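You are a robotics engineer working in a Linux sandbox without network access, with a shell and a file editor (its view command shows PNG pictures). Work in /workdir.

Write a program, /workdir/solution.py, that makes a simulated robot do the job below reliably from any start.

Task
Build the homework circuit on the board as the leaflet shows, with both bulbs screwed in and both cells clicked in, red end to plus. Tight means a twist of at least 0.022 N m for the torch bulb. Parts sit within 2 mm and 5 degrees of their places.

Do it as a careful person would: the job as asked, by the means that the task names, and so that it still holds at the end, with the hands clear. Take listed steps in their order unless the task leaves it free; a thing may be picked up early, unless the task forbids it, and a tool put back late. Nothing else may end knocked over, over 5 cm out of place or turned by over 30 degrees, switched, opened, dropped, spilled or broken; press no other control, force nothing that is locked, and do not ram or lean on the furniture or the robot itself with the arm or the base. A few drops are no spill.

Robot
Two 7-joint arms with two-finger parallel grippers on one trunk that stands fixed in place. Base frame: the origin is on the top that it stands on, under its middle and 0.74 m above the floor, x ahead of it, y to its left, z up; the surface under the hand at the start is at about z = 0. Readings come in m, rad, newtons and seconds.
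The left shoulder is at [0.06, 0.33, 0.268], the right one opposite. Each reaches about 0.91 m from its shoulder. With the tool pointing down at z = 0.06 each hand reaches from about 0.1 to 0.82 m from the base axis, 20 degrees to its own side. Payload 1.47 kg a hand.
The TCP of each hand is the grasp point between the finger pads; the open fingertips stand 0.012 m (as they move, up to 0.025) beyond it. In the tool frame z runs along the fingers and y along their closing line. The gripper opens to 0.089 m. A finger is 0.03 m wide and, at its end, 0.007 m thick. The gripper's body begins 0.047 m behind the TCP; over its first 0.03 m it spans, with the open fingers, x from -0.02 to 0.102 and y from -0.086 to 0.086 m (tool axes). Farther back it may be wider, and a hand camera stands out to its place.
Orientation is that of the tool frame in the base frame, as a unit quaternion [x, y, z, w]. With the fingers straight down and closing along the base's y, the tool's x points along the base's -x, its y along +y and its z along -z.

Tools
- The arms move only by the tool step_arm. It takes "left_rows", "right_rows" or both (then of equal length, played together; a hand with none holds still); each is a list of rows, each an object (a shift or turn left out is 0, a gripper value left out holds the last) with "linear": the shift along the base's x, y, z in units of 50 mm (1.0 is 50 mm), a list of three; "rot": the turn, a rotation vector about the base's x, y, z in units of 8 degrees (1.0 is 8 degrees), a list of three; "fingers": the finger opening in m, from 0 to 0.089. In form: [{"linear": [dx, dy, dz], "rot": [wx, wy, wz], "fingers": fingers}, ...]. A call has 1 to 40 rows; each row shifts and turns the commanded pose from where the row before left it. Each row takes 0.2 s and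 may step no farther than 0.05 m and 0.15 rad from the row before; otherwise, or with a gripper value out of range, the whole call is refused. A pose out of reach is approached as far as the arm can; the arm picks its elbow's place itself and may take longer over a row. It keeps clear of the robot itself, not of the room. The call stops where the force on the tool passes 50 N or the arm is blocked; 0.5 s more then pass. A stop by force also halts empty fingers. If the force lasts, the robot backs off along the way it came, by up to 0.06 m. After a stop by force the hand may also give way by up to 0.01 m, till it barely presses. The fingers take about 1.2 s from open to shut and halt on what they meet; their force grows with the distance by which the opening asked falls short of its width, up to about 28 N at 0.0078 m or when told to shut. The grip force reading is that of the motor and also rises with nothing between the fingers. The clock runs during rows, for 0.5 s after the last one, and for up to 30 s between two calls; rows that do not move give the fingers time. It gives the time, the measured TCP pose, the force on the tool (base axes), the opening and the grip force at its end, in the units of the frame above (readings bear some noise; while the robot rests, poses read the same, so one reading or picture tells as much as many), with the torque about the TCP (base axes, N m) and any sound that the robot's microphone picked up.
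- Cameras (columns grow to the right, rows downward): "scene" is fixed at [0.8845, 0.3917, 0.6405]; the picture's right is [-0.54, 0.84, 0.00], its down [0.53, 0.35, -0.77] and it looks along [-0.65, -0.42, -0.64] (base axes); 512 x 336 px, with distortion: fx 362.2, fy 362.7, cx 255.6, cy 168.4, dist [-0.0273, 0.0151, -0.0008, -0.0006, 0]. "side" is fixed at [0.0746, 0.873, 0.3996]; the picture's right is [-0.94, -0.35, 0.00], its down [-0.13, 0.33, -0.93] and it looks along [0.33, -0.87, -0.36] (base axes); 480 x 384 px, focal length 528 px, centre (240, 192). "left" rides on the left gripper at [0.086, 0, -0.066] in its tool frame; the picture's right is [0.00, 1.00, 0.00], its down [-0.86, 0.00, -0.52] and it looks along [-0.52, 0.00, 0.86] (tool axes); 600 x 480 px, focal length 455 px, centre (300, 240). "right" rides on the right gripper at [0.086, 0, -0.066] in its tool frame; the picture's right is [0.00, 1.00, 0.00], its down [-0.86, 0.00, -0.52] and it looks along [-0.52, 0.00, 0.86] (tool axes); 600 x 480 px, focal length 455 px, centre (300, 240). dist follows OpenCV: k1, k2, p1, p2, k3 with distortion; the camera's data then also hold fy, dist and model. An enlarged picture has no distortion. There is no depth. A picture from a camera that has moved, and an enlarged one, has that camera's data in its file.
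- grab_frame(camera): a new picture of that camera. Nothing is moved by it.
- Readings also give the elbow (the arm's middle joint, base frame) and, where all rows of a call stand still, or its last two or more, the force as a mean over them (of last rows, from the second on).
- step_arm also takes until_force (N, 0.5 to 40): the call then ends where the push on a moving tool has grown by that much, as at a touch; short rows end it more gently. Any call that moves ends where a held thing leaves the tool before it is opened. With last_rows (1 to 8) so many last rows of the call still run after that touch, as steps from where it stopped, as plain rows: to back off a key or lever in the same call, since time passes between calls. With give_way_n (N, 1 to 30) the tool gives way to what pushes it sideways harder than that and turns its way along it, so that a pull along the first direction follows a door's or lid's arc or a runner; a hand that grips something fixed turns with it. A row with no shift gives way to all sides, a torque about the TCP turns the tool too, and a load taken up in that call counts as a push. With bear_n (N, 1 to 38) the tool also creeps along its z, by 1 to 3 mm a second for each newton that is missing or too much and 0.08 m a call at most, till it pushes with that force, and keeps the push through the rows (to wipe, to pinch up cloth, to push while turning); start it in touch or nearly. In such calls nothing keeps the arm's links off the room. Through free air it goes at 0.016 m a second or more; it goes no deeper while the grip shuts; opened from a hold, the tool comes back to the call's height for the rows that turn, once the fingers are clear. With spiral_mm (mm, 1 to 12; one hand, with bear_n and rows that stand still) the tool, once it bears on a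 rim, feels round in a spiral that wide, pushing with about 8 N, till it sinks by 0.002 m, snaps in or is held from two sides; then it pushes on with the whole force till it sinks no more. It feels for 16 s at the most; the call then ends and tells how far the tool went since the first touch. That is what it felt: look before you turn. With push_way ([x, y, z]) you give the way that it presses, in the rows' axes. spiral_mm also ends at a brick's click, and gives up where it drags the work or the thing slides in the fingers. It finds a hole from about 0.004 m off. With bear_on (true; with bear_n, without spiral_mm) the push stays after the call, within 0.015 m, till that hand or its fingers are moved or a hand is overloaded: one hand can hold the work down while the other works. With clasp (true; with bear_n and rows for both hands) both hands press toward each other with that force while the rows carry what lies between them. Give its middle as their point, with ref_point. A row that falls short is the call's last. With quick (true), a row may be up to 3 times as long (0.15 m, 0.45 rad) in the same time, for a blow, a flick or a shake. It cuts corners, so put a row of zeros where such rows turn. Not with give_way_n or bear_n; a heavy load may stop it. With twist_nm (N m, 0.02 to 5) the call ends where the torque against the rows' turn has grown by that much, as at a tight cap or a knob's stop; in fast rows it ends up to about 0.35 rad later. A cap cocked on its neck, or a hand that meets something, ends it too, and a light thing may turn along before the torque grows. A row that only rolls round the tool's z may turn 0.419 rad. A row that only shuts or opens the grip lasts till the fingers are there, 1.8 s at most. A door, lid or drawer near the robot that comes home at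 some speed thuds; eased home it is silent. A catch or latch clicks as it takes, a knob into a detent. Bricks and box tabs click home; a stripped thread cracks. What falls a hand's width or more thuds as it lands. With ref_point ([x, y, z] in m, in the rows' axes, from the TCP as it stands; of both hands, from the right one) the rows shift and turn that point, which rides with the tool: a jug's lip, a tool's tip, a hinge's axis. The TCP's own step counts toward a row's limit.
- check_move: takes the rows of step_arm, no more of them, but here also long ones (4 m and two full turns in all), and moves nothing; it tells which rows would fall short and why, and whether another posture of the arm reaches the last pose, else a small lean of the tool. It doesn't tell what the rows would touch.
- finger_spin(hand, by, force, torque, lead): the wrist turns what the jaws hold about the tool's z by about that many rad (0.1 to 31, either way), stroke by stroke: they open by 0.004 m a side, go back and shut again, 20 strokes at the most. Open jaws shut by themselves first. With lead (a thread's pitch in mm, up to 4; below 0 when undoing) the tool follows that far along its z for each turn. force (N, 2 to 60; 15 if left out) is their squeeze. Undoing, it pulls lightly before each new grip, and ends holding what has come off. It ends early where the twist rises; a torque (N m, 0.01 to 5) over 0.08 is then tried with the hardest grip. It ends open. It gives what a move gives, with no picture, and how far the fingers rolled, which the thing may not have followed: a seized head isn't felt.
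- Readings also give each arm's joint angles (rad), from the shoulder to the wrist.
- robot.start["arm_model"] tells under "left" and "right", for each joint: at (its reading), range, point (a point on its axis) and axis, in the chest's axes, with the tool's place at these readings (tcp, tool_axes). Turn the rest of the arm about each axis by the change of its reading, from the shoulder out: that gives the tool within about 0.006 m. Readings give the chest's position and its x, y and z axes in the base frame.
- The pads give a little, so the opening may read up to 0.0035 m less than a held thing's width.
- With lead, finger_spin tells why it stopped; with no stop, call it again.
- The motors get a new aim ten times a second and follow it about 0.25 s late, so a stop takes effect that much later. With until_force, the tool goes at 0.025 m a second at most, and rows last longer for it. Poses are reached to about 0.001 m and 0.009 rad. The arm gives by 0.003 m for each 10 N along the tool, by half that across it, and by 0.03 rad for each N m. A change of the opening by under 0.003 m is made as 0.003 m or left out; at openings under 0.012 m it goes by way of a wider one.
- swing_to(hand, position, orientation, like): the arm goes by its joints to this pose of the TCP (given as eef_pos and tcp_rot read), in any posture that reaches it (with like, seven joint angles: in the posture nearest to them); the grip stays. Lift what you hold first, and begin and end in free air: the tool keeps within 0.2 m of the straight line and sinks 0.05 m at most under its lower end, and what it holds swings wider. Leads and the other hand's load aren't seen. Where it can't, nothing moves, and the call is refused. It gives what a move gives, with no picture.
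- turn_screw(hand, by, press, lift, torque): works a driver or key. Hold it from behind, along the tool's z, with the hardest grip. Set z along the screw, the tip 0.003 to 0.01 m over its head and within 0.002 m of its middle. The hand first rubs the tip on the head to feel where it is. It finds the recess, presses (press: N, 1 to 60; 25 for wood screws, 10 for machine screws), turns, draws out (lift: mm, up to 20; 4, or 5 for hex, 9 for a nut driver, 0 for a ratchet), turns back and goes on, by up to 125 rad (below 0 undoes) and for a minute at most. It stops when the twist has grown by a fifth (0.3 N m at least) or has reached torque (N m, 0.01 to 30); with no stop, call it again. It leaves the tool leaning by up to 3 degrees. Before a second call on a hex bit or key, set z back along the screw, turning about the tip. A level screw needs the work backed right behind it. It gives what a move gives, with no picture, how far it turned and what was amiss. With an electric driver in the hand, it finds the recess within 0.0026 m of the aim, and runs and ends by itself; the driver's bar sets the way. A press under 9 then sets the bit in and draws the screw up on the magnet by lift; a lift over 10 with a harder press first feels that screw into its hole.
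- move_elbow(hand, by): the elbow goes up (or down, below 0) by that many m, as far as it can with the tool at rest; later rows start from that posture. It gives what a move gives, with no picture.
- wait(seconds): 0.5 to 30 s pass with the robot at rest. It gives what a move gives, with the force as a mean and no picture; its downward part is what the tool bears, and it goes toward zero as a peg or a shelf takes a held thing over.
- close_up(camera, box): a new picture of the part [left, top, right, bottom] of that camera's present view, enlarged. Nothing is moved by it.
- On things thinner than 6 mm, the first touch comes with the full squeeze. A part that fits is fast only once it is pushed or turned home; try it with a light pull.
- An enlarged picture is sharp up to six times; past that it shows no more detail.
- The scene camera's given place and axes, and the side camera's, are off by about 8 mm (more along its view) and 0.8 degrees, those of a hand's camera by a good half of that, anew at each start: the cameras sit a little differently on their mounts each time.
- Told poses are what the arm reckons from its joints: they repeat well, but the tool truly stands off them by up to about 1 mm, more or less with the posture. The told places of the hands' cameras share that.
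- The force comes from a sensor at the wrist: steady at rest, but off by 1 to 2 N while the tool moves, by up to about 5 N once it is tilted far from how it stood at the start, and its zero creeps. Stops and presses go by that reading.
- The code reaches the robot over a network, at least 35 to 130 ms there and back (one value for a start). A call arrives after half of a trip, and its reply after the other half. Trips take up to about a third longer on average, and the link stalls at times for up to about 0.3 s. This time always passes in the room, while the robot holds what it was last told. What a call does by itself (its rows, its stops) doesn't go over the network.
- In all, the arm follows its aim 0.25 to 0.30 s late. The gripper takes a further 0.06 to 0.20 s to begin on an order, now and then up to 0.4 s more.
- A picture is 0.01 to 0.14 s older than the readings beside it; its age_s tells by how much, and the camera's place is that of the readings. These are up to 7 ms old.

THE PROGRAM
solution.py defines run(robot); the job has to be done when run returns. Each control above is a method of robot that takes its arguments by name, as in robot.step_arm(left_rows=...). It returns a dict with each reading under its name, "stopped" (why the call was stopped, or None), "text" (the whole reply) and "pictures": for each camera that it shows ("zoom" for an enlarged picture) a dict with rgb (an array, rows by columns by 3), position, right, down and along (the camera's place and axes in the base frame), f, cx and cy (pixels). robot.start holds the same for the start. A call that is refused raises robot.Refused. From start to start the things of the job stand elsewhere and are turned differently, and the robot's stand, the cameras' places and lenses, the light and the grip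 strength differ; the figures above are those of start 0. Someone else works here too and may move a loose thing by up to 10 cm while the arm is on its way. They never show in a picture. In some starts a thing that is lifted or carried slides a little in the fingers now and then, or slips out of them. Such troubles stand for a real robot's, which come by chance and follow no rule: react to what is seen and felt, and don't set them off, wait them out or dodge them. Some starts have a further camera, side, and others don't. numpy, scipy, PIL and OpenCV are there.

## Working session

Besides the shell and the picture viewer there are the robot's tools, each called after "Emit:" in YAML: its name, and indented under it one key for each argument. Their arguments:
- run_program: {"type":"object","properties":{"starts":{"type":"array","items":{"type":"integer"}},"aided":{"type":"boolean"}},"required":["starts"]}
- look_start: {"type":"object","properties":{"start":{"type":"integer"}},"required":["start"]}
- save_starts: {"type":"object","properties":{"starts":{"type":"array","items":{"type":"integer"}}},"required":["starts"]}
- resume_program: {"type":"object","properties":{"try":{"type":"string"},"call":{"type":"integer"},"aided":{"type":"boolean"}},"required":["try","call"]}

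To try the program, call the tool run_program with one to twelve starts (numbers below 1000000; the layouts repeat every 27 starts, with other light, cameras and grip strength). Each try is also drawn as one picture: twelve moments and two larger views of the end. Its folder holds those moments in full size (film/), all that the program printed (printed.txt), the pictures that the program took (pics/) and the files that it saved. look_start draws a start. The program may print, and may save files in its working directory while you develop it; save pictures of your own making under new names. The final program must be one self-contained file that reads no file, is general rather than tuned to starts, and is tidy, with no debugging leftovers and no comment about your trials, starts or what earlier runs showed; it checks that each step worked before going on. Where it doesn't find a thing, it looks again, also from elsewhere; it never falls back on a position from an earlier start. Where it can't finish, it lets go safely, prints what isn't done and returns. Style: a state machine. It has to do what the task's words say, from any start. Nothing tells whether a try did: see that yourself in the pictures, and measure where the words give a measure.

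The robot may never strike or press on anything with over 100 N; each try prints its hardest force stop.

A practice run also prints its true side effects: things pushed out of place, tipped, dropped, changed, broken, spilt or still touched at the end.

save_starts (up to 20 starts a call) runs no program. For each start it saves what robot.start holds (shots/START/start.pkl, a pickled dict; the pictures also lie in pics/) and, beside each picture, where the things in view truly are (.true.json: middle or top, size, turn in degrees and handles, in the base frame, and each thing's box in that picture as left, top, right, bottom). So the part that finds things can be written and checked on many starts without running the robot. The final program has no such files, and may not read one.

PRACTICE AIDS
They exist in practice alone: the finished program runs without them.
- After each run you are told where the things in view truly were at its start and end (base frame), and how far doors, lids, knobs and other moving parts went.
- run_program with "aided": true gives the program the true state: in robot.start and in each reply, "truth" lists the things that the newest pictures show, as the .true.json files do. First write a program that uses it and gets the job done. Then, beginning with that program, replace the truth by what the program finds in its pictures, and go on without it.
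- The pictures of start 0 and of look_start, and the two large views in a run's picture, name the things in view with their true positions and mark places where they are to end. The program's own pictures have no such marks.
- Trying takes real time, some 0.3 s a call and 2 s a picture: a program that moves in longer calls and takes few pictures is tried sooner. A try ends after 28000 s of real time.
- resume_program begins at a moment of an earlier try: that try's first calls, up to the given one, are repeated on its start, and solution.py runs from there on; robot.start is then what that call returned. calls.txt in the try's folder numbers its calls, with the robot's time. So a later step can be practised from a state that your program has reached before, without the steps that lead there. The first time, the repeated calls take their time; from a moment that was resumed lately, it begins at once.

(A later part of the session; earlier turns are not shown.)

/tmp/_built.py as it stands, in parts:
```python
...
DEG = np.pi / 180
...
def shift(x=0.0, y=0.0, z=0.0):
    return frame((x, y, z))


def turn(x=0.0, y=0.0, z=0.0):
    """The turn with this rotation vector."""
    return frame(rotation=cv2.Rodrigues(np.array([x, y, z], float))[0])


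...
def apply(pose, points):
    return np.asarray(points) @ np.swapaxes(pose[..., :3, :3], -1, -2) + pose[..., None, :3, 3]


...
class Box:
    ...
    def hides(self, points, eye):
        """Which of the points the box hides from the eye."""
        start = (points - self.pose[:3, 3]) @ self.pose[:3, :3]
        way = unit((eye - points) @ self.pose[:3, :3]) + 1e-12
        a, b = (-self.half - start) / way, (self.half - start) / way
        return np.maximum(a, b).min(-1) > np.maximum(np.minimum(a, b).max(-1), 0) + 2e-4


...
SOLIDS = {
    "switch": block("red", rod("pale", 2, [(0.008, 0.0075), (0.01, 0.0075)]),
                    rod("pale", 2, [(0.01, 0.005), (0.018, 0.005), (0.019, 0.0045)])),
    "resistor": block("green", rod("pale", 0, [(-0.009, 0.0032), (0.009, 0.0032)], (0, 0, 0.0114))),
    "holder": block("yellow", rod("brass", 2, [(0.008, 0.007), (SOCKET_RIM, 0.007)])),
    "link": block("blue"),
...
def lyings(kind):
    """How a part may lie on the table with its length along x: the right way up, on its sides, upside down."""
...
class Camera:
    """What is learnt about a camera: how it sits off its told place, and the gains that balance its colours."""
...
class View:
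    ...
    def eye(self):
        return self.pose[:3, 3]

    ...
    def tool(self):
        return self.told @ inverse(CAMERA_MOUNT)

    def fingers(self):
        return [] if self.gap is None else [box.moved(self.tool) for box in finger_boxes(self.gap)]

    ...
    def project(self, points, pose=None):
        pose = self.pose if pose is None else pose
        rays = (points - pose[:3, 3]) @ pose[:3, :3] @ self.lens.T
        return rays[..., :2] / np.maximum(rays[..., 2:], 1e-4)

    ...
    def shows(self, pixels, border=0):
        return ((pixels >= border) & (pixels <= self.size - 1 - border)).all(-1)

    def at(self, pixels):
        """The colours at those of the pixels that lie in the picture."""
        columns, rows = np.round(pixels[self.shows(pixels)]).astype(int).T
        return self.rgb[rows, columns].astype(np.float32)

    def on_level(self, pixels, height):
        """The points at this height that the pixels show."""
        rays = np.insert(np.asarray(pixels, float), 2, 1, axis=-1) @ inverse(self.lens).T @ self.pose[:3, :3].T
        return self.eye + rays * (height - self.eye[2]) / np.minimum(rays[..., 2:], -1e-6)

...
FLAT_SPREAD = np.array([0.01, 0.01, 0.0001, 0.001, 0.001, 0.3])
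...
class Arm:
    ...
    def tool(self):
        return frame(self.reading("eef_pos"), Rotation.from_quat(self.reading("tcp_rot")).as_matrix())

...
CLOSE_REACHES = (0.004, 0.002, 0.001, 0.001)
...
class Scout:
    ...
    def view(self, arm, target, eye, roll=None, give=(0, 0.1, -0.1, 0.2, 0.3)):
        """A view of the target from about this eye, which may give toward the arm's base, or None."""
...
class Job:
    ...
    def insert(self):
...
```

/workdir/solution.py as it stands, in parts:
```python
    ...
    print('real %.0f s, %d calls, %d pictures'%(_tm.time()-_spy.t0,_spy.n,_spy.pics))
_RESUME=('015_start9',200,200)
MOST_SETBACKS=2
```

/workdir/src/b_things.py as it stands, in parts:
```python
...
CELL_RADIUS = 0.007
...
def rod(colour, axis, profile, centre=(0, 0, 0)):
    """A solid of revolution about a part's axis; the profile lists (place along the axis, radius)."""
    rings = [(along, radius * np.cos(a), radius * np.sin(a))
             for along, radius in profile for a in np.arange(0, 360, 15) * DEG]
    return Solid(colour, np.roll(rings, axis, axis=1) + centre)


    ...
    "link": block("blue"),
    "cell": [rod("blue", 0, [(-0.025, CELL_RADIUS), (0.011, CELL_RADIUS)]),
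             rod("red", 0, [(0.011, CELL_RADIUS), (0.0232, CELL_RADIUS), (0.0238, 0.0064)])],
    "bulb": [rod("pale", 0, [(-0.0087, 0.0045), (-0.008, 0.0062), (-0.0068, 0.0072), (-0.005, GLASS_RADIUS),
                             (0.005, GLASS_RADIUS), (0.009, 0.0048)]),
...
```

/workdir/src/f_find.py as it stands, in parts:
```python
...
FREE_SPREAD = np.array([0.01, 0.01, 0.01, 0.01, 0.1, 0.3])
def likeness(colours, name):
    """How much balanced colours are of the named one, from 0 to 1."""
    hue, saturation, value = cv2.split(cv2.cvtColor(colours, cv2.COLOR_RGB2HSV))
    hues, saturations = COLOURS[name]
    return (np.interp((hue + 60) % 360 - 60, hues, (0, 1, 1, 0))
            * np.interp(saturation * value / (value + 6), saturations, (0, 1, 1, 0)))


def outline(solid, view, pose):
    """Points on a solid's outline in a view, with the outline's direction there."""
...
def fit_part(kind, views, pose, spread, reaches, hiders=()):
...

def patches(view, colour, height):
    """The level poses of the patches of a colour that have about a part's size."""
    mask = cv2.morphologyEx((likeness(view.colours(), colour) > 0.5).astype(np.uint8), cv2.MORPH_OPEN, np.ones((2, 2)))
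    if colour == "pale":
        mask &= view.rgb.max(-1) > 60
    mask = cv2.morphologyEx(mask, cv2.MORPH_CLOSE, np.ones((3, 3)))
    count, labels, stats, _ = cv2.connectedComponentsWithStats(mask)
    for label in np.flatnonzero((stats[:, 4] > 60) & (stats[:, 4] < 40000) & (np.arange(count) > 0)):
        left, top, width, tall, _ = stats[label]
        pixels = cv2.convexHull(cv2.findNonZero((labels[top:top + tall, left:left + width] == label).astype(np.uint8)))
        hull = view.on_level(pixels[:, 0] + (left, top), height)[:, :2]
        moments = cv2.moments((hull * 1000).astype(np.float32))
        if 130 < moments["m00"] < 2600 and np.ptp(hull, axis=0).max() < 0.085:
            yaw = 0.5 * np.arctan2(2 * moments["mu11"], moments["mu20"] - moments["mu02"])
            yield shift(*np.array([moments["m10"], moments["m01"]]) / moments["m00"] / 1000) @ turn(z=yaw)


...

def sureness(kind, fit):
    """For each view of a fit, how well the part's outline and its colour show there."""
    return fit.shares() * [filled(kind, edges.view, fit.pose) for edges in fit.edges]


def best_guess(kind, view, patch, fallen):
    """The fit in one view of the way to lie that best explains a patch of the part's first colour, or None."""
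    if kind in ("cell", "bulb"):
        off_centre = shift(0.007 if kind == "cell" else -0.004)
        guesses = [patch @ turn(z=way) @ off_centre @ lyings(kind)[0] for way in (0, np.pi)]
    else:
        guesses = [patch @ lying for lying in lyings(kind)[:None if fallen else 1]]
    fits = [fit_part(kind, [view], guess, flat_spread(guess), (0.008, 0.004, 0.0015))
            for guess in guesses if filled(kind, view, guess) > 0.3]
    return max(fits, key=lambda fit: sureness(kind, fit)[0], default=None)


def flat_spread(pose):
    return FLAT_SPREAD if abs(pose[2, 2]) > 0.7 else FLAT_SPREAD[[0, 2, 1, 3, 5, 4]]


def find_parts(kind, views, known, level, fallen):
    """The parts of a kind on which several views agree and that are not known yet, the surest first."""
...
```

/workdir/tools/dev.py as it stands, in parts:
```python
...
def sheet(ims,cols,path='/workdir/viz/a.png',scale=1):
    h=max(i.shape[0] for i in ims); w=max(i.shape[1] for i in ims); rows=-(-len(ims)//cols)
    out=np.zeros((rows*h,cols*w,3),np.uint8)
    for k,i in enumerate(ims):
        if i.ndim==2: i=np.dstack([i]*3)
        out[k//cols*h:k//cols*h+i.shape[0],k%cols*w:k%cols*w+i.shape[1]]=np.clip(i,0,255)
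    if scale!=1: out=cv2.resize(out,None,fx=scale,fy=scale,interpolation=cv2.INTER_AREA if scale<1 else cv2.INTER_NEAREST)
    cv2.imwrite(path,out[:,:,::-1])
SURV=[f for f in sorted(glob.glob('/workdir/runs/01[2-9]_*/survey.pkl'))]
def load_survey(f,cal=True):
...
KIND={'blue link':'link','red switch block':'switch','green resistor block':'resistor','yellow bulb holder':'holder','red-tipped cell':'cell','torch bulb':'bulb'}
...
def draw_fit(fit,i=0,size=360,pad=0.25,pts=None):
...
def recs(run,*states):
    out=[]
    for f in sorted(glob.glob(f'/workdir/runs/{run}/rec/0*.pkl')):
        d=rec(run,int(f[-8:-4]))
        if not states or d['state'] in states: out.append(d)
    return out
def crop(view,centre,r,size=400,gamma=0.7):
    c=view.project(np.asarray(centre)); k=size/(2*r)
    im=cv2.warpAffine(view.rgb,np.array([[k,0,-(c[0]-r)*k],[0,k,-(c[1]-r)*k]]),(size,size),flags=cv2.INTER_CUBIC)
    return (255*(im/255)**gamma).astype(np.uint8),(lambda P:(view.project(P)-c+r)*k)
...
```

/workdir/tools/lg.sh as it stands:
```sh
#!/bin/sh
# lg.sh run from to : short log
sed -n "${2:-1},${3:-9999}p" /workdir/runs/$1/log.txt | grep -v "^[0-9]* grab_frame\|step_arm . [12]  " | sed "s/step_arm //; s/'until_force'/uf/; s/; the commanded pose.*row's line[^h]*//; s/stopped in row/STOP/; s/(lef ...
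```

```bash
cd /workdir && python - <<'E'
import re
s=open('src/b_things.py').read()
old=s[s.index('    "cell": [rod('):s.index('    "bulb": [rod(')]
s=s.replace(old,'''    "cell": [rod("blue", 0, [(-0.025, CELL_RADIUS), (0.0098, CELL_RADIUS)]),
             rod("red", 0, [(0.0098, 0.0072), (0.023, 0.0072)])],
''')
open('src/b_things.py','w').write(s)
E
W=200 tools/lg.sh 015_start4 | grep -A200 "approach.*bulb" | grep -v "board share" | sed -n 1,110p
```

```text
== approach t=740 bulb left G(F, T, lean=50, offset=0.0) slot cost 4.0 [ 0.34  -0.344  0.012] -> [ 0.315 -0.08   0.052]
   part bulb hits 46/46 sure 1.00 moved [ 0.4 -0.3  0.1] [-0.  -0.1 -0.5] err [ 1.7  6.1 -0.2] yaw -101.0/79.0
== grasp t=748
508 l 15 {uf: 4.0} [0.3415, -0.3343, 0.0336] F [0.1, -0.8, 1.8] gap 0.0239 0.1 
512 l 7  [0.3416, -0.3342, 0.0894] F [-0.1, -1.0, 1.3] gap 0.0167 17.4 
== carry t=763
== align t=773
   part bulb hits 31/47 sure 0.66 moved [ 0.8 -0.5  0. ] [-0. -0.  0.] err [0.3 0.5 5.8] yaw -27.7/-8.0
   part bulb hits 33/47 sure 0.70 moved [ 1.  -0.6 -0.6] [-0.  -5.7  0. ] err [-0.3  0.6  5.6] yaw -20.2/-8.0
518 l 10 {uf: 4.0} [0.3372, -0.0875, 0.1036] F [-1.6, -1.1, -0.6] gap 0.0167 16.7 STOP 5 forcehe tool got
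!! TROUBLE the bulb met something above its place
== recover t=776
== carry t=776
== align t=778
   part bulb hits 29/47 sure 0.62 moved [ 0.   0.1 -0. ] [-0. -0.  0.] err [0.4 0.4 6.4] yaw -37.4/-8.0
   part bulb hits 30/47 sure 0.64 moved [ 0.1  0.1 -0.4] [-0.  -2.8  0. ] err [0.1 0.5 6.4] yaw -21.3/-8.0
521 l 10 {uf: 4.0} [0.3366, -0.087, 0.1033] F [-1.3, -1.0, -0.5] gap 0.0167 16.9 STOP 5 forcehe tool got
!! TROUBLE the bulb met something above its place
== recover t=781
== put_aside t=781
== carry t=781
== align t=783
   part bulb hits 30/47 sure 0.64 moved [ 0. -0.  0.] [-0. -0.  0.] err [ 0.3 -0.5  6.1] yaw -35.5/-8.0
   part bulb hits 29/47 sure 0.62 moved [ 0.1 -0.  -0.6] [-0.  -4.4  0. ] err [-0.2 -0.3  6. ] yaw -20.6/-8.0
524 l 10 {uf: 4.0} [0.3371, -0.0877, 0.1027] F [-1.1, -0.6, -0.8] gap 0.0167 16.1 STOP 5 forcehe tool got
!! TROUBLE the bulb met something above its place
== recover t=786
== put_aside t=786
== carry t=787
== align t=789
   part bulb hits 28/47 sure 0.60 moved [-0.   0.1 -0. ] [-0. -0.  0.] err [0.8 0.  5.8] yaw -28.7/-7.0
   part bulb hits 27/47 sure 0.57 moved [ 0.3  0.  -0.7] [-0.  -9.5  0. ] err [0.1 0.2 5.4] yaw -20.1/-7.0
527 l 10 {uf: 4.0} [0.3361, -0.0877, 0.1017] F [-1.6, -0.7, -1.0] gap 0.0167 15.4 STOP 6 forcehe tool got
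!! TROUBLE the bulb met something above its place
== recover t=792
== put_aside t=792
== carry t=792
== align t=794
   part bulb hits 29/47 sure 0.62 moved [-0.   0.1 -0. ] [-0. -0.  0.] err [ 0.7 -0.1  5.7] yaw -32.2/-6.0
   part bulb hits 27/47 sure 0.57 moved [ 0.3  0.1 -0.4] [-0. -9.  0.] err [ 0.3 -0.1  5.4] yaw -20.2/-6.0
530 l 10 {uf: 4.0} [0.3367, -0.0876, 0.1005] F [-1.8, -0.9, -0.6] gap 0.0149 10.9 STOP 6 forcehe tool got
!! TROUBLE the bulb met something above its place
== recover t=798
== put_aside t=798
== carry t=798
== align t=800
   part bulb hits 22/40 sure 0.55 moved [-0.4  1.2  0. ] [-0. -0.  0.] err [1.2 0.2 6.5] yaw -37.3/-2.0
   part bulb hits 19/39 sure 0.49 moved [-2.6  1.3  2.5] [ -0.  -21.1   0. ] err [ 3.6 -0.5  8.7] yaw -20.0/-2.0
533 l 10 {uf: 4.0} [0.3365, -0.0887, 0.0807] F [-1.0, -0.8, -0.6] gap 0.0143 16.5 
   part bulb hits 21/38 sure 0.55 moved [-0.3  1.4  0. ] [-0. -0.  0.] err [0.9 0.4 5.6] yaw -35.6/-2.0
   part bulb hits 18/39 sure 0.46 moved [-0.4  1.2  1.8] [ -0.  -32.5   0. ] err [ 2.5 -0.4  5.6] yaw -20.0/-2.0
535 l 3 {uf: 4.0} [0.3361, -0.0887, 0.0762] F [-1.5, -0.6, -0.8] gap 0.0143 16.3 
== insert t=806
536 l 19 {uf: 4.0} [0.3362, -0.0885, 0.0616] F [-1.5, -0.8, 0.4] gap 0.0143 15.0 STOP 18 forcehe tool got
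539 l 7  [0.336, -0.0891, 0.1173] F [-1.2, -0.7, -0.2] gap 0.0236 0.1 
== screw t=814
   part bulb hits 31/31 sure 1.00 moved [-0.  -0.8 -0.1] [ 0.  -0.1 -0. ] err [-0.   0.7  6.3] yaw -35.9/0.0
545 l 15 {uf: 4.0} [0.3155, -0.0792, 0.0734] F [-0.4, -0.3, 0.6] gap 0.0236 0.0 
546 finger_spin l 0 {'by': 20, 'force': 20, 'torque': 0.06, 'lead': 1.8} [0.3149, -0.0799, 0.0707] F [-0.2, -0.2, 0.3] gap 0.022 0.2 the twist at the wrist rose to the torque asked for fingers rolled:
547 l 7  [0.3146, -0.0799, 0.1261] F [-0.1, -0.1, 0.2] gap 0.022 0.0 
== check t=874
   part bulb hits 28/31 sure 0.88 moved [-0. -0.  0.] [-0.  0. -0.] err [ 0.1 -0.1  5. ] yaw 121.8/1.0
== choose t=874
== approach t=876 bulb left G(F, T, lean=0, offset=0.0) TABLE cost 0.6 [ 0.306 -0.257  0.007] -> [ 0.28  -0.26   0.007]
   part bulb hits 0/47 sure 0.00 moved [0. 0. 0.] [0. 0. 0.] err [ 19.1 -29.4   0.2] yaw -10.6/-49.0
== search t=883
== choose t=953
== approach t=955 bulb right G(F, T, lean=15, offset=0.0) TABLE cost 2.4 [ 0.56  -0.486  0.007] -> [ 0.4   -0.26   0.007]
   part bulb hits 19/47 sure 0.40 moved [ 0.6 -1.1 -0. ] [ 0.   0.  -2.6] err [ 2.716e+02 -2.588e+02  2.000e-01] yaw -93.1/-49.0
== search t=967
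== choose t=1028
== search t=1028
== choose t=1094
== approach t=1096 bulb right G(F, T, lean=15, offset=0.0) TABLE cost 2.4 [ 0.56  -0.487  0.007] -> [ 0.4   -0.26   0.007]
   part bulb hits 19/47 sure 0.40 moved [ 0.4 -0.8 -0. ] [ 0.   0.  -2.2] err [ 2.718e+02 -2.592e+02  2.000e-01] yaw -93.2/-49.0
== search t=1108
== choose t=1165
== search t=1165
== choose t=1224
== finish t=1224
```

```bash
cd /workdir && cat > /tmp/t3.py <<'E'
import sys; sys.path.insert(0,'tools')
from dev import *
ims=[]
def add(im,t): im=np.ascontiguousarray(im); cv2.putText(im,t,(60,14),0,0.5,(255,255,0),1); ims.append(im)
for d in recs('015_start0','grasp','align','screw','check'):
    if d['part'][0]!='bulb' or d['grip'][0]: continue
    v=d['view']
    pose=d['goal'] if d['state'] in('check','screw') else v.tool@d['hold'] if d['state']=='align' else d['part'][1]
    add(crop(v,pose[:3,3],70,400)[0],'%d %s'%(d['n'],d['state']))
ims=ims[:5]
R=recs('015_start4','search','approach')
for d in R:
    if d['n']>560 and d['state']=='approach': add(crop(d['view'],d['part'][1][:3,3],110,400)[0],'%d false?'%d['n'])
ims=ims[:8]
t=[x for x in R[-1]['truth'] or [] if 'bulb' in x['name']]
P=np.array([0.288,-0.227,0.007])
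for d in R:
    if d['n']>560 and d['state']=='search' and d['view'].shows(d['view'].project(P),30) and len(ims)<12: add(crop(d['view'],P,60,400)[0],'%d real'%d['n'])
sheet(ims,4)
E
python /tmp/t3.py
```

```text
(no output)
```

View /workdir/viz/a.png

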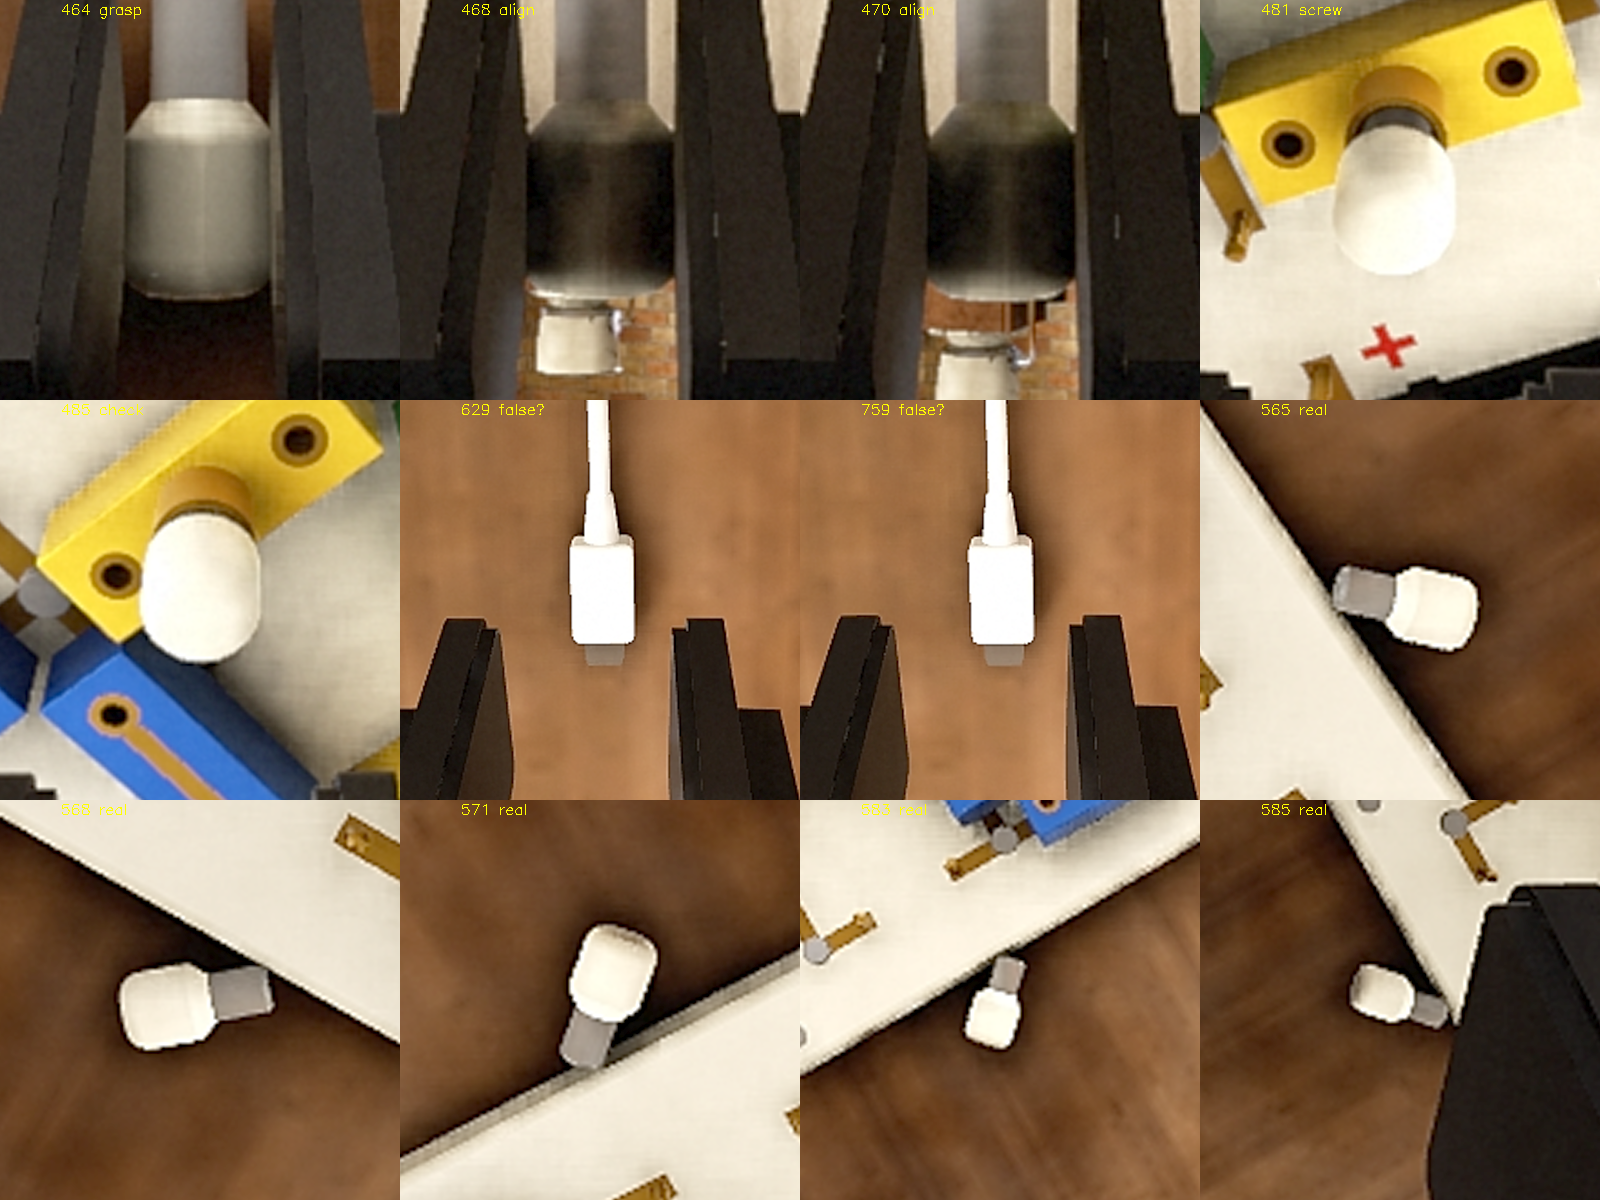

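```bash
cd /workdir && python - <<'E'
s=open('src/f_find.py').read()
a=s.index('def patches(');b=s.index('def sureness(')
s=s[:a]+'''def masks(view, colour):
    """Where a colour shows. What is pale comes in two: bright like a bulb's glass, and grey like its thread."""
    mask = likeness(view.colours(), colour) > 0.5
    if colour != "pale":
        return [mask]
    value = view.rgb.max(-1) * mask
    brightest = np.maximum(cv2.dilate(value, np.ones((25, 25))), 100)
    return [value > 0.75 * brightest, (value > 0.25 * brightest) & (value < 0.75 * brightest)]


def patches(view, colour, height):
    """The level poses of the patches of a colour that have about the size of a part or of a bulb's piece."""
    least, most = (60, 500) if colour == "pale" else (130, 2600)
    for mask in masks(view, colour):
        mask = cv2.morphologyEx(mask.astype(np.uint8), cv2.MORPH_OPEN, np.ones((3, 3)))
        mask = cv2.morphologyEx(mask, cv2.MORPH_CLOSE, np.ones((3, 3)))
        for contour in cv2.findContours(mask, cv2.RETR_LIST, cv2.CHAIN_APPROX_SIMPLE)[0]:
            if cv2.contourArea(contour, oriented=True) > -40:
                continue
            hull = view.on_level(cv2.convexHull(contour)[:, 0], height)[:, :2] * 1000
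            moments = cv2.moments(hull.astype(np.float32))
            if least < moments["m00"] < most and np.ptp(hull, axis=0).max() < 1.7 * np.sqrt(most):
                yaw = 0.5 * np.arctan2(2 * moments["mu11"], moments["mu20"] - moments["mu02"])
                yield shift(*np.array([moments["m10"], moments["m01"]]) / moments["m00"] / 1000) @ turn(z=yaw)


def filled(kind, view, pose):
    """How far a part's body shows its colours where it is thought to be, from 0 to 1."""
    shares, values = [], []
    for solid in SOLIDS[kind][:2 if kind in ("cell", "bulb") else 1]:
        middle = solid.box.pose[:3, 3]
        rim = outline(solid, view, pose)[0]
        points = apply(pose, np.concatenate([middle + share * (rim - middle) for share in (0.45, 0.75)]))
        for box in view.fingers():
            points = points[~box.hides(points, view.eye)]
        colours = view.at(view.project(points)) * view.camera.gains
        if len(colours) > 5:
            shares.append(likeness(colours[None], solid.colour).mean() / (0.85 if kind == "bulb" else 0.6))
            values.append(np.median(colours))
    if kind == "bulb" and len(values) == 2 and abs(pose[2, 0]) < 0.5:
        shares.append(np.interp(values[1] / (values[0] + 1), (0.85, 0.95), (1, 0)))
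    return min(1.0, min(shares, default=0))


'''+s[b:]
a=s.index('def best_guess(');b=s.index('def flat_spread(')
s=s[:a]+'''def best_guess(kind, view, patch, fallen):
    """The fit in one view of the way to lie that best explains a patch of the part's first colour, or None."""
    if kind == "bulb":
        places = [turn(z=way) @ shift(back) for way in np.arange(0, 360, 30) * DEG for back in (0, -0.0145)]
    else:
        places = [turn(z=way) @ shift(0.007) for way in (0, np.pi)] if kind == "cell" else [np.eye(4)]
    guesses = [patch @ place @ lying for place in places for lying in lyings(kind)[:None if fallen else 1]]
    shown = np.array([filled(kind, view, guess) for guess in guesses])
    fits = [fit_part(kind, [view], guesses[index], flat_spread(guesses[index]), (0.008, 0.004, 0.0015))
            for index in (-shown).argsort()[:4] if shown[index] > max(0.3, shown.max() - 0.4)]
    return max(fits, key=lambda fit: sureness(kind, fit)[0], default=None)


'''+s[b:]
open('src/f_find.py','w').write(s)
E
cat >> tools/dev.py <<'E'

def surveys(extra=()):
    """(name, views, truth) for all surveys at hand"""
    for f in SURV:
        if '013' in f:
            d=load_survey(f); yield d['name'],d['views'],d['truth']
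    for run in extra:
        R=[r for r in recs(run,'survey')]; cams=recs(run,'approach')[0]['cams']; cams={h:Camera(*c) for h,c in cams.items()}
        V=[View(r['pic'],cams[r['cam']],r['gaps'][r['cam']]) for r in R]; tr={}
        for r in R:
            for x in r['truth'] or []: tr[x['name'],tuple(x['centre'])]=x
        yield run,[v for v in V if v.eye[2]>0.3],list(tr.values())
E
cat > /tmp/t4.py <<'E'
import sys; sys.path.insert(0,'tools')
import dev
from dev import *
_s=sureness; last={}
def rep(name,V,T,kinds,fallen=False):
    for kind in kinds:
        t0=time.time(); P=find_parts(kind,V,[],0.0,fallen); out=[]
        tt=[t for t in T if KIND.get(t['name'])==kind]
        for p in P:
            sh=[v for v in V if v.shows(v.project(p.pose[:3,3]),15)]
            fit=fit_part(kind,sh,p.pose,FREE_SPREAD,(0.004,0.002,0.002)); s=np.sort(sureness(kind,fit))[::-1][:3]
            c=apply(fit.pose,[[0.0058 if kind=='bulb' else 0,0,0]])[0]; e=min((np.array(t['centre'])-c for t in tt),key=np.linalg.norm)
            out.append('%s z%.1f tilt%.0f %s'%(np.round(s,2),fit.pose[2,3]*1000,np.arcsin(fit.pose[2,0])/DEG,'ok' if np.linalg.norm(e[:2])<.005 else 'FALSE %s'%np.round(c,3)))
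        print(name,kind,'%.0fs'%(time.time()-t0),' | '.join(out))
for name,V,T in surveys(['015_start0','015_start1','015_start4','015_start9']): rep(name,V,T,['bulb'])
R=[d for d in recs('015_start4','search') if 560<d['n']<575]; rep('search',[d['view'] for d in R],R[0]['truth'],['bulb'],True)
R=[d for d in recs('015_start4','search') if 575<d['n']<625]; rep('search',[d['view'] for d in R],[t for d in R for t in d['truth']],['bulb'],True)
E
python /tmp/t4.py
```

```text
013_start15 bulb 22s [1. 1. 1.] z7.1 tilt4 ok | [1. 1. 1.] z11.1 tilt2 ok
013_start17 bulb 28s [1. 1. 1.] z7.7 tilt2 ok | [1. 1. 1.] z7.3 tilt3 ok | [0.67 0.67 0.65] z12.5 tilt11 FALSE [0.38  0.045 0.014] | [0.69 0.53 0.05] z4.6 tilt11 FALSE [0.532 0.244 0.006] | [0.69 0.62 0.51] z7.7 tilt8 FALSE [0.518 0.216 0.008] | [0.63 0.63 0.55] z11.6 tilt8 FALSE [0.52  0.191 0.012] | [0.67 0.61 0.48] z6.4 tilt-2 FALSE [ 0.646 -0.102  0.006] | [0.67 0.63 0.25] z9.6 tilt1 FALSE [ 0.641 -0.069  0.01 ]
013_start23 bulb 26s [1. 1. 1.] z7.0 tilt2 ok | [1. 1. 1.] z7.6 tilt3 ok | [0.76 0.67 0.66] z12.6 tilt13 FALSE [ 0.379 -0.055  0.014] | [0.65 0.63 0.  ] z10.3 tilt2 FALSE [0.546 0.003 0.011]
013_start3 bulb 26s [1. 1. 1.] z6.9 tilt2 ok | [1. 1. 1.] z7.2 tilt3 ok | [0.72 0.63 0.45] z11.5 tilt-0 FALSE [0.519 0.092 0.012]
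013_start4 bulb 25s [1. 1. 1.] z7.4 tilt3 ok | [1. 1. 1.] z11.5 tilt3 ok
013_start9 bulb 25s [1. 1. 1.] z6.6 tilt3 ok | [1.   1.   0.98] z7.4 tilt1 ok | [0.6  0.49 0.4 ] z10.4 tilt4 FALSE [0.494 0.247 0.011] | [0.83 0.75 0.07] z8.4 tilt3 FALSE [0.54  0.254 0.009]
015_start0 bulb 35s [1. 1. 1.] z8.1 tilt3 ok | [1. 1. 1.] z8.3 tilt3 ok | [0.72 0.62 0.62] z12.5 tilt13 FALSE [0.379 0.044 0.014] | [0.6  0.59 0.55] z23.0 tilt13 FALSE [0.343 0.523 0.024] | [0.74 0.61 0.19] z5.7 tilt-0 FALSE [0.578 0.071 0.006]
015_start1 bulb 41s [1. 1. 1.] z7.2 tilt2 ok | [1. 1. 1.] z7.2 tilt2 ok | [0.7  0.69 0.68] z11.5 tilt20 FALSE [0.38  0.446 0.014] | [0.64 0.61 0.57] z6.3 tilt0 FALSE [0.5   0.449 0.006] | [0.62 0.61 0.56] z11.4 tilt9 FALSE [0.374 0.388 0.012]
015_start4 bulb 34s [1. 1. 1.] z7.5 tilt3 ok | [1. 1. 1.] z11.7 tilt3 ok | [0.82 0.67 0.19] z1.9 tilt11 FALSE [0.559 0.053 0.003]
015_start9 bulb 31s [1. 1. 1.] z6.9 tilt3 ok | [1. 1. 1.] z7.1 tilt2 ok | [0.75 0.63 0.59] z15.2 tilt-3 FALSE [0.318 0.124 0.015]
search bulb 3s [0.96 0.96 0.96] z7.2 tilt4 ok
search bulb 26s [0.98 0.98 0.96] z7.3 tilt4 ok | [0.71 0.71 0.62] z6.3 tilt6 FALSE [ 0.269 -0.058  0.007]
```

```bash
cd /workdir && for st in approach check; do echo $st; cat runs/015_start*/log.txt | awk -v S=$st '/^==/{s=$2} s==S && /^   part/{printf "%s:%s ",$2,$6}'; echo; done; grep -h "finger_spin" runs/01[45]*/log.txt | cut -c1-330; grep -h "spiral" runs/01[45]*/log.txt | cut -c1-400
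```

```text
approach
switch:0.78 resistor:0.94 holder:0.98 holder:0.72 link:0.93 link:0.98 link:0.97 link:0.96 link:0.92 cell:0.85 cell:0.87 bulb:1.00 bulb:0.08 bulb:1.00 bulb:1.00 bulb:1.00 switch:0.00 switch:0.82 resistor:0.95 holder:0.85 switch:0.79 resistor:0.95 holder:0.73 holder:0.98 link:0.96 link:0.94 link:0.96 link:0.97 link:0.97 link:0.00 link:0.96 cell:0.89 cell:0.71 cell:0.75 bulb:1.00 bulb:0.00 bulb:0.40 bulb:0.40 switch:0.76 resistor:0.95 holder:0.96 
check
switch:0.85 resistor:0.95 holder:0.95 holder:0.64 link:0.93 link:0.97 link:0.89 link:0.92 link:0.91 cell:0.57 cell:0.65 bulb:0.88 bulb:0.88 switch:0.82 resistor:0.94 holder:0.93 switch:0.82 resistor:0.94 holder:0.80 holder:0.71 link:0.97 link:0.96 link:0.97 link:0.97 link:0.92 cell:0.63 cell:0.61 bulb:0.88 switch:0.86 resistor:0.94 holder:0.95 
483 finger_spin l 0 {'by': 20, 'force': 20, 'torque': 0.06, 'lead': 1.8} [0.3138, 0.0199, 0.0716] F [0.1, 0.2, -0.3] gap 0.022 0.1 the twist at the wrist rose to the torque asked for fingers rolled: 12.741 strokes: 7
543 finger_spin l 0 {'by': 20, 'force': 20, 'torque': 0.06, 'lead': 1.8} [0.2446, 0.0198, 0.0696] F [-0.2, 0.0, -0.2] gap 0.0224 0.1 the twist at the wrist rose to the torque asked for fingers rolled: 11.973 strokes: 6
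546 finger_spin l 0 {'by': 20, 'force': 20, 'torque': 0.06, 'lead': 1.8} [0.3149, -0.0799, 0.0707] F [-0.2, -0.2, 0.3] gap 0.022 0.2 the twist at the wrist rose to the torque asked for fingers rolled: 11.886 strokes: 6
179 step_arm l 3 {'bear_n': 6, 'spiral_mm': 3, 'push_way': [0, 0, -1]} [0.3141, 0.0184, 0.0441] F [0.2, 0.6, 0.8] gap 0.018 27.9 stopped in row 3 (left hand): it sank and bears again, or is held from two sides; the commanded pose is now the measured one the left tool went since the first touch: [0.0, 0.0005, -0.0103]
202 step_arm l 3 {'bear_n': 6, 'spiral_mm': 3, 'push_way': [0, 0, -1]} [0.2442, 0.0162, 0.0444] F [-1.7, -0.3, 5.3] gap 0.018 28.1  the left tool went since the first touch: [0.0001, 0.0007, -0.0002]
232 step_arm r 3 {'bear_n': 6, 'spiral_mm': 3, 'push_way': [0, 0, -1]} [0.3504, 0.1251, 0.0423] F [-0.5, -0.6, 6.4] gap 0.018 28.0  the right tool went since the first touch: [0.0, -0.0002, 0.0]
326 step_arm r 3 {'bear_n': 6, 'spiral_mm': 3, 'push_way': [0, 0, -1]} [0.3144, -0.0498, 0.0431] F [-0.7, 1.1, 0.4] gap 0.018 27.7 stopped in row 3 (right hand): it sank and bears again, or is held from two sides; the commanded pose is now the measured one the right tool went since the first touch: [-0.0004, -0.0006, -0.0098]
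138 step_arm l 3 {'bear_n': 6, 'spiral_mm': 3, 'push_way': [0, 0, -1]} [0.3349, 0.0006, 0.0426] F [-0.2, 0.4, 0.6] gap 0.0181 27.5 stopped in row 3 (left hand): it sank and bears again, or is held from two sides; the commanded pose is now the measured one the left tool went since the first touch: [-0.0004, 0.0005, -0.0098]
196 step_arm l 3 {'bear_n': 6, 'spiral_mm': 3, 'push_way': [0, 0, -1]} [0.2655, 0.0656, 0.053] F [0.1, 0.7, 0.4] gap 0.0181 27.9 stopped in row 3 (left hand): it sank and bears again, or is held from two sides; the commanded pose is now the measured one the left tool went since the first touch: [-0.0013, 0.0002, -0.002]
204 step_arm l 3 {'bear_n': 6, 'spiral_mm': 3, 'push_way': [0, 0, -1]} [0.2664, 0.0658, 0.0532] F [0.0, 0.3, 0.1] gap 0.0181 28.4 stopped in row 3 (left hand): it sank and bears again, or is held from two sides; the commanded pose is now the measured one the left tool went since the first touch: [0.0, 0.0001, -0.0014]
212 step_arm l 3 {'bear_n': 6, 'spiral_mm': 3, 'push_way': [0, 0, -1]} [0.2662, 0.0661, 0.053] F [-0.2, 0.2, 0.9] gap 0.0181 27.6 stopped in row 3 (left hand): it sank and bears again, or is held from two sides; the commanded pose is now the measured one the left tool went since the first touch: [-0.0002, 0.001, -0.0016]
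220 step_arm l 3 {'bear_n': 6, 'spiral_mm': 3, 'push_way': [0, 0, -1]} [0.2664, 0.0658, 0.0527] F [-0.4, 0.7, 0.8] gap 0.0181 27.9 stopped in row 3 (left hand): it sank and bears again, or is held from two sides; the commanded pose is now the measured one the left tool went since the first touch: [-0.0003, 0.0007, -0.0018]
228 step_arm l 3 {'bear_n': 6, 'spiral_mm': 3, 'push_way': [0, 0, -1]} [0.2668, 0.0656, 0.0527] F [-0.6, 0.3, 0.6] gap 0.0181 28.2 stopped in row 3 (left hand): it sank and bears again, or is held from two sides; the commanded pose is now the measured one the left tool went since the first touch: [0.0, 0.0007, -0.0021]
236 step_arm l 3 {'bear_n': 6, 'spiral_mm': 3, 'push_way': [0, 0, -1]} [0.2659, 0.0646, 0.0522] F [-1.2, 0.5, 0.7] gap 0.0181 27.7 stopped in row 3 (left hand): it sank and bears again, or is held from two sides; the commanded pose is now the measured one the left tool went since the first touch: [-0.0009, -0.0002, -0.0026]
244 step_arm l 3 {'bear_n': 6, 'spiral_mm': 3, 'push_way': [0, 0, -1]} [0.2645, 0.0659, 0.052] F [0.0, -1.5, 6.0] gap 0.0181 28.2  the left tool went since the first touch: [-0.0016, 0.0005, -0.0025]
157 step_arm l 3 {'bear_n': 6, 'spiral_mm': 3, 'push_way': [0, 0, -1]} [0.2807, -0.016, 0.0422] F [0.5, 3.2, 5.9] gap 0.018 28.1  the left tool went since the first touch: [-0.0005, 0.0, -0.0003]
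533 step_arm l 3 {'bear_n': 6, 'spiral_mm': 3, 'push_way': [0, 0, -1]} [0.2334, 0.0006, 0.061] F [-0.8, -1.4, 5.5] gap 0.0143 16.5  the left tool went since the first touch: [-0.0001, 0.0008, -0.0003]
218 step_arm r 3 {'bear_n': 6, 'spiral_mm': 3, 'push_way': [0, 0, -1]} [0.2454, -0.0741, 0.0416] F [-1.7, -2.3, 6.0] gap 0.018 27.9  the right tool went since the first touch: [0.0, 0.0005, -0.0002]
242 step_arm r 3 {'bear_n': 6, 'spiral_mm': 3, 'push_way': [0, 0, -1]} [0.3501, 0.0246, 0.0414] F [1.5, -1.2, 7.2] gap 0.018 28.3  the right tool went since the first touch: [0.0007, -0.0007, -0.0002]
196 step_arm l 3 {'bear_n': 6, 'spiral_mm': 3, 'push_way': [0, 0, -1]} [0.2658, 0.0682, 0.0437] F [-7.0, 0.2, 4.7] gap 0.0181 27.7  the left tool went since the first touch: [0.0003, 0.0006, -0.0002]
```

```bash
cd /workdir && cat > /tmp/t5.py <<'E'
import sys; sys.path.insert(0,'tools')
from dev import *
ims=[]
for run in ('015_start0','015_start4'):
  for d in recs(run,'check','approach'):
    k=d['part'][0]
    if k not in('holder','switch'): continue
    v=d['view']
    pose=d['goal'] if d['state']=='check' else d['part'][1]
    fit=fit_part(k,[v],pose,FLAT_SPREAD,CLOSE_REACHES)
    im=draw_fit(fit,size=400,pad=0.12); cv2.putText(im,'%d %s f%.2f'%(d['n'],d['state'],filled(k,v,fit.pose)),(100,14),0,0.5,(255,255,0),1); ims.append(im)
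sheet(ims[:12],4)
E
python /tmp/t5.py
```

```text
(no output)
```

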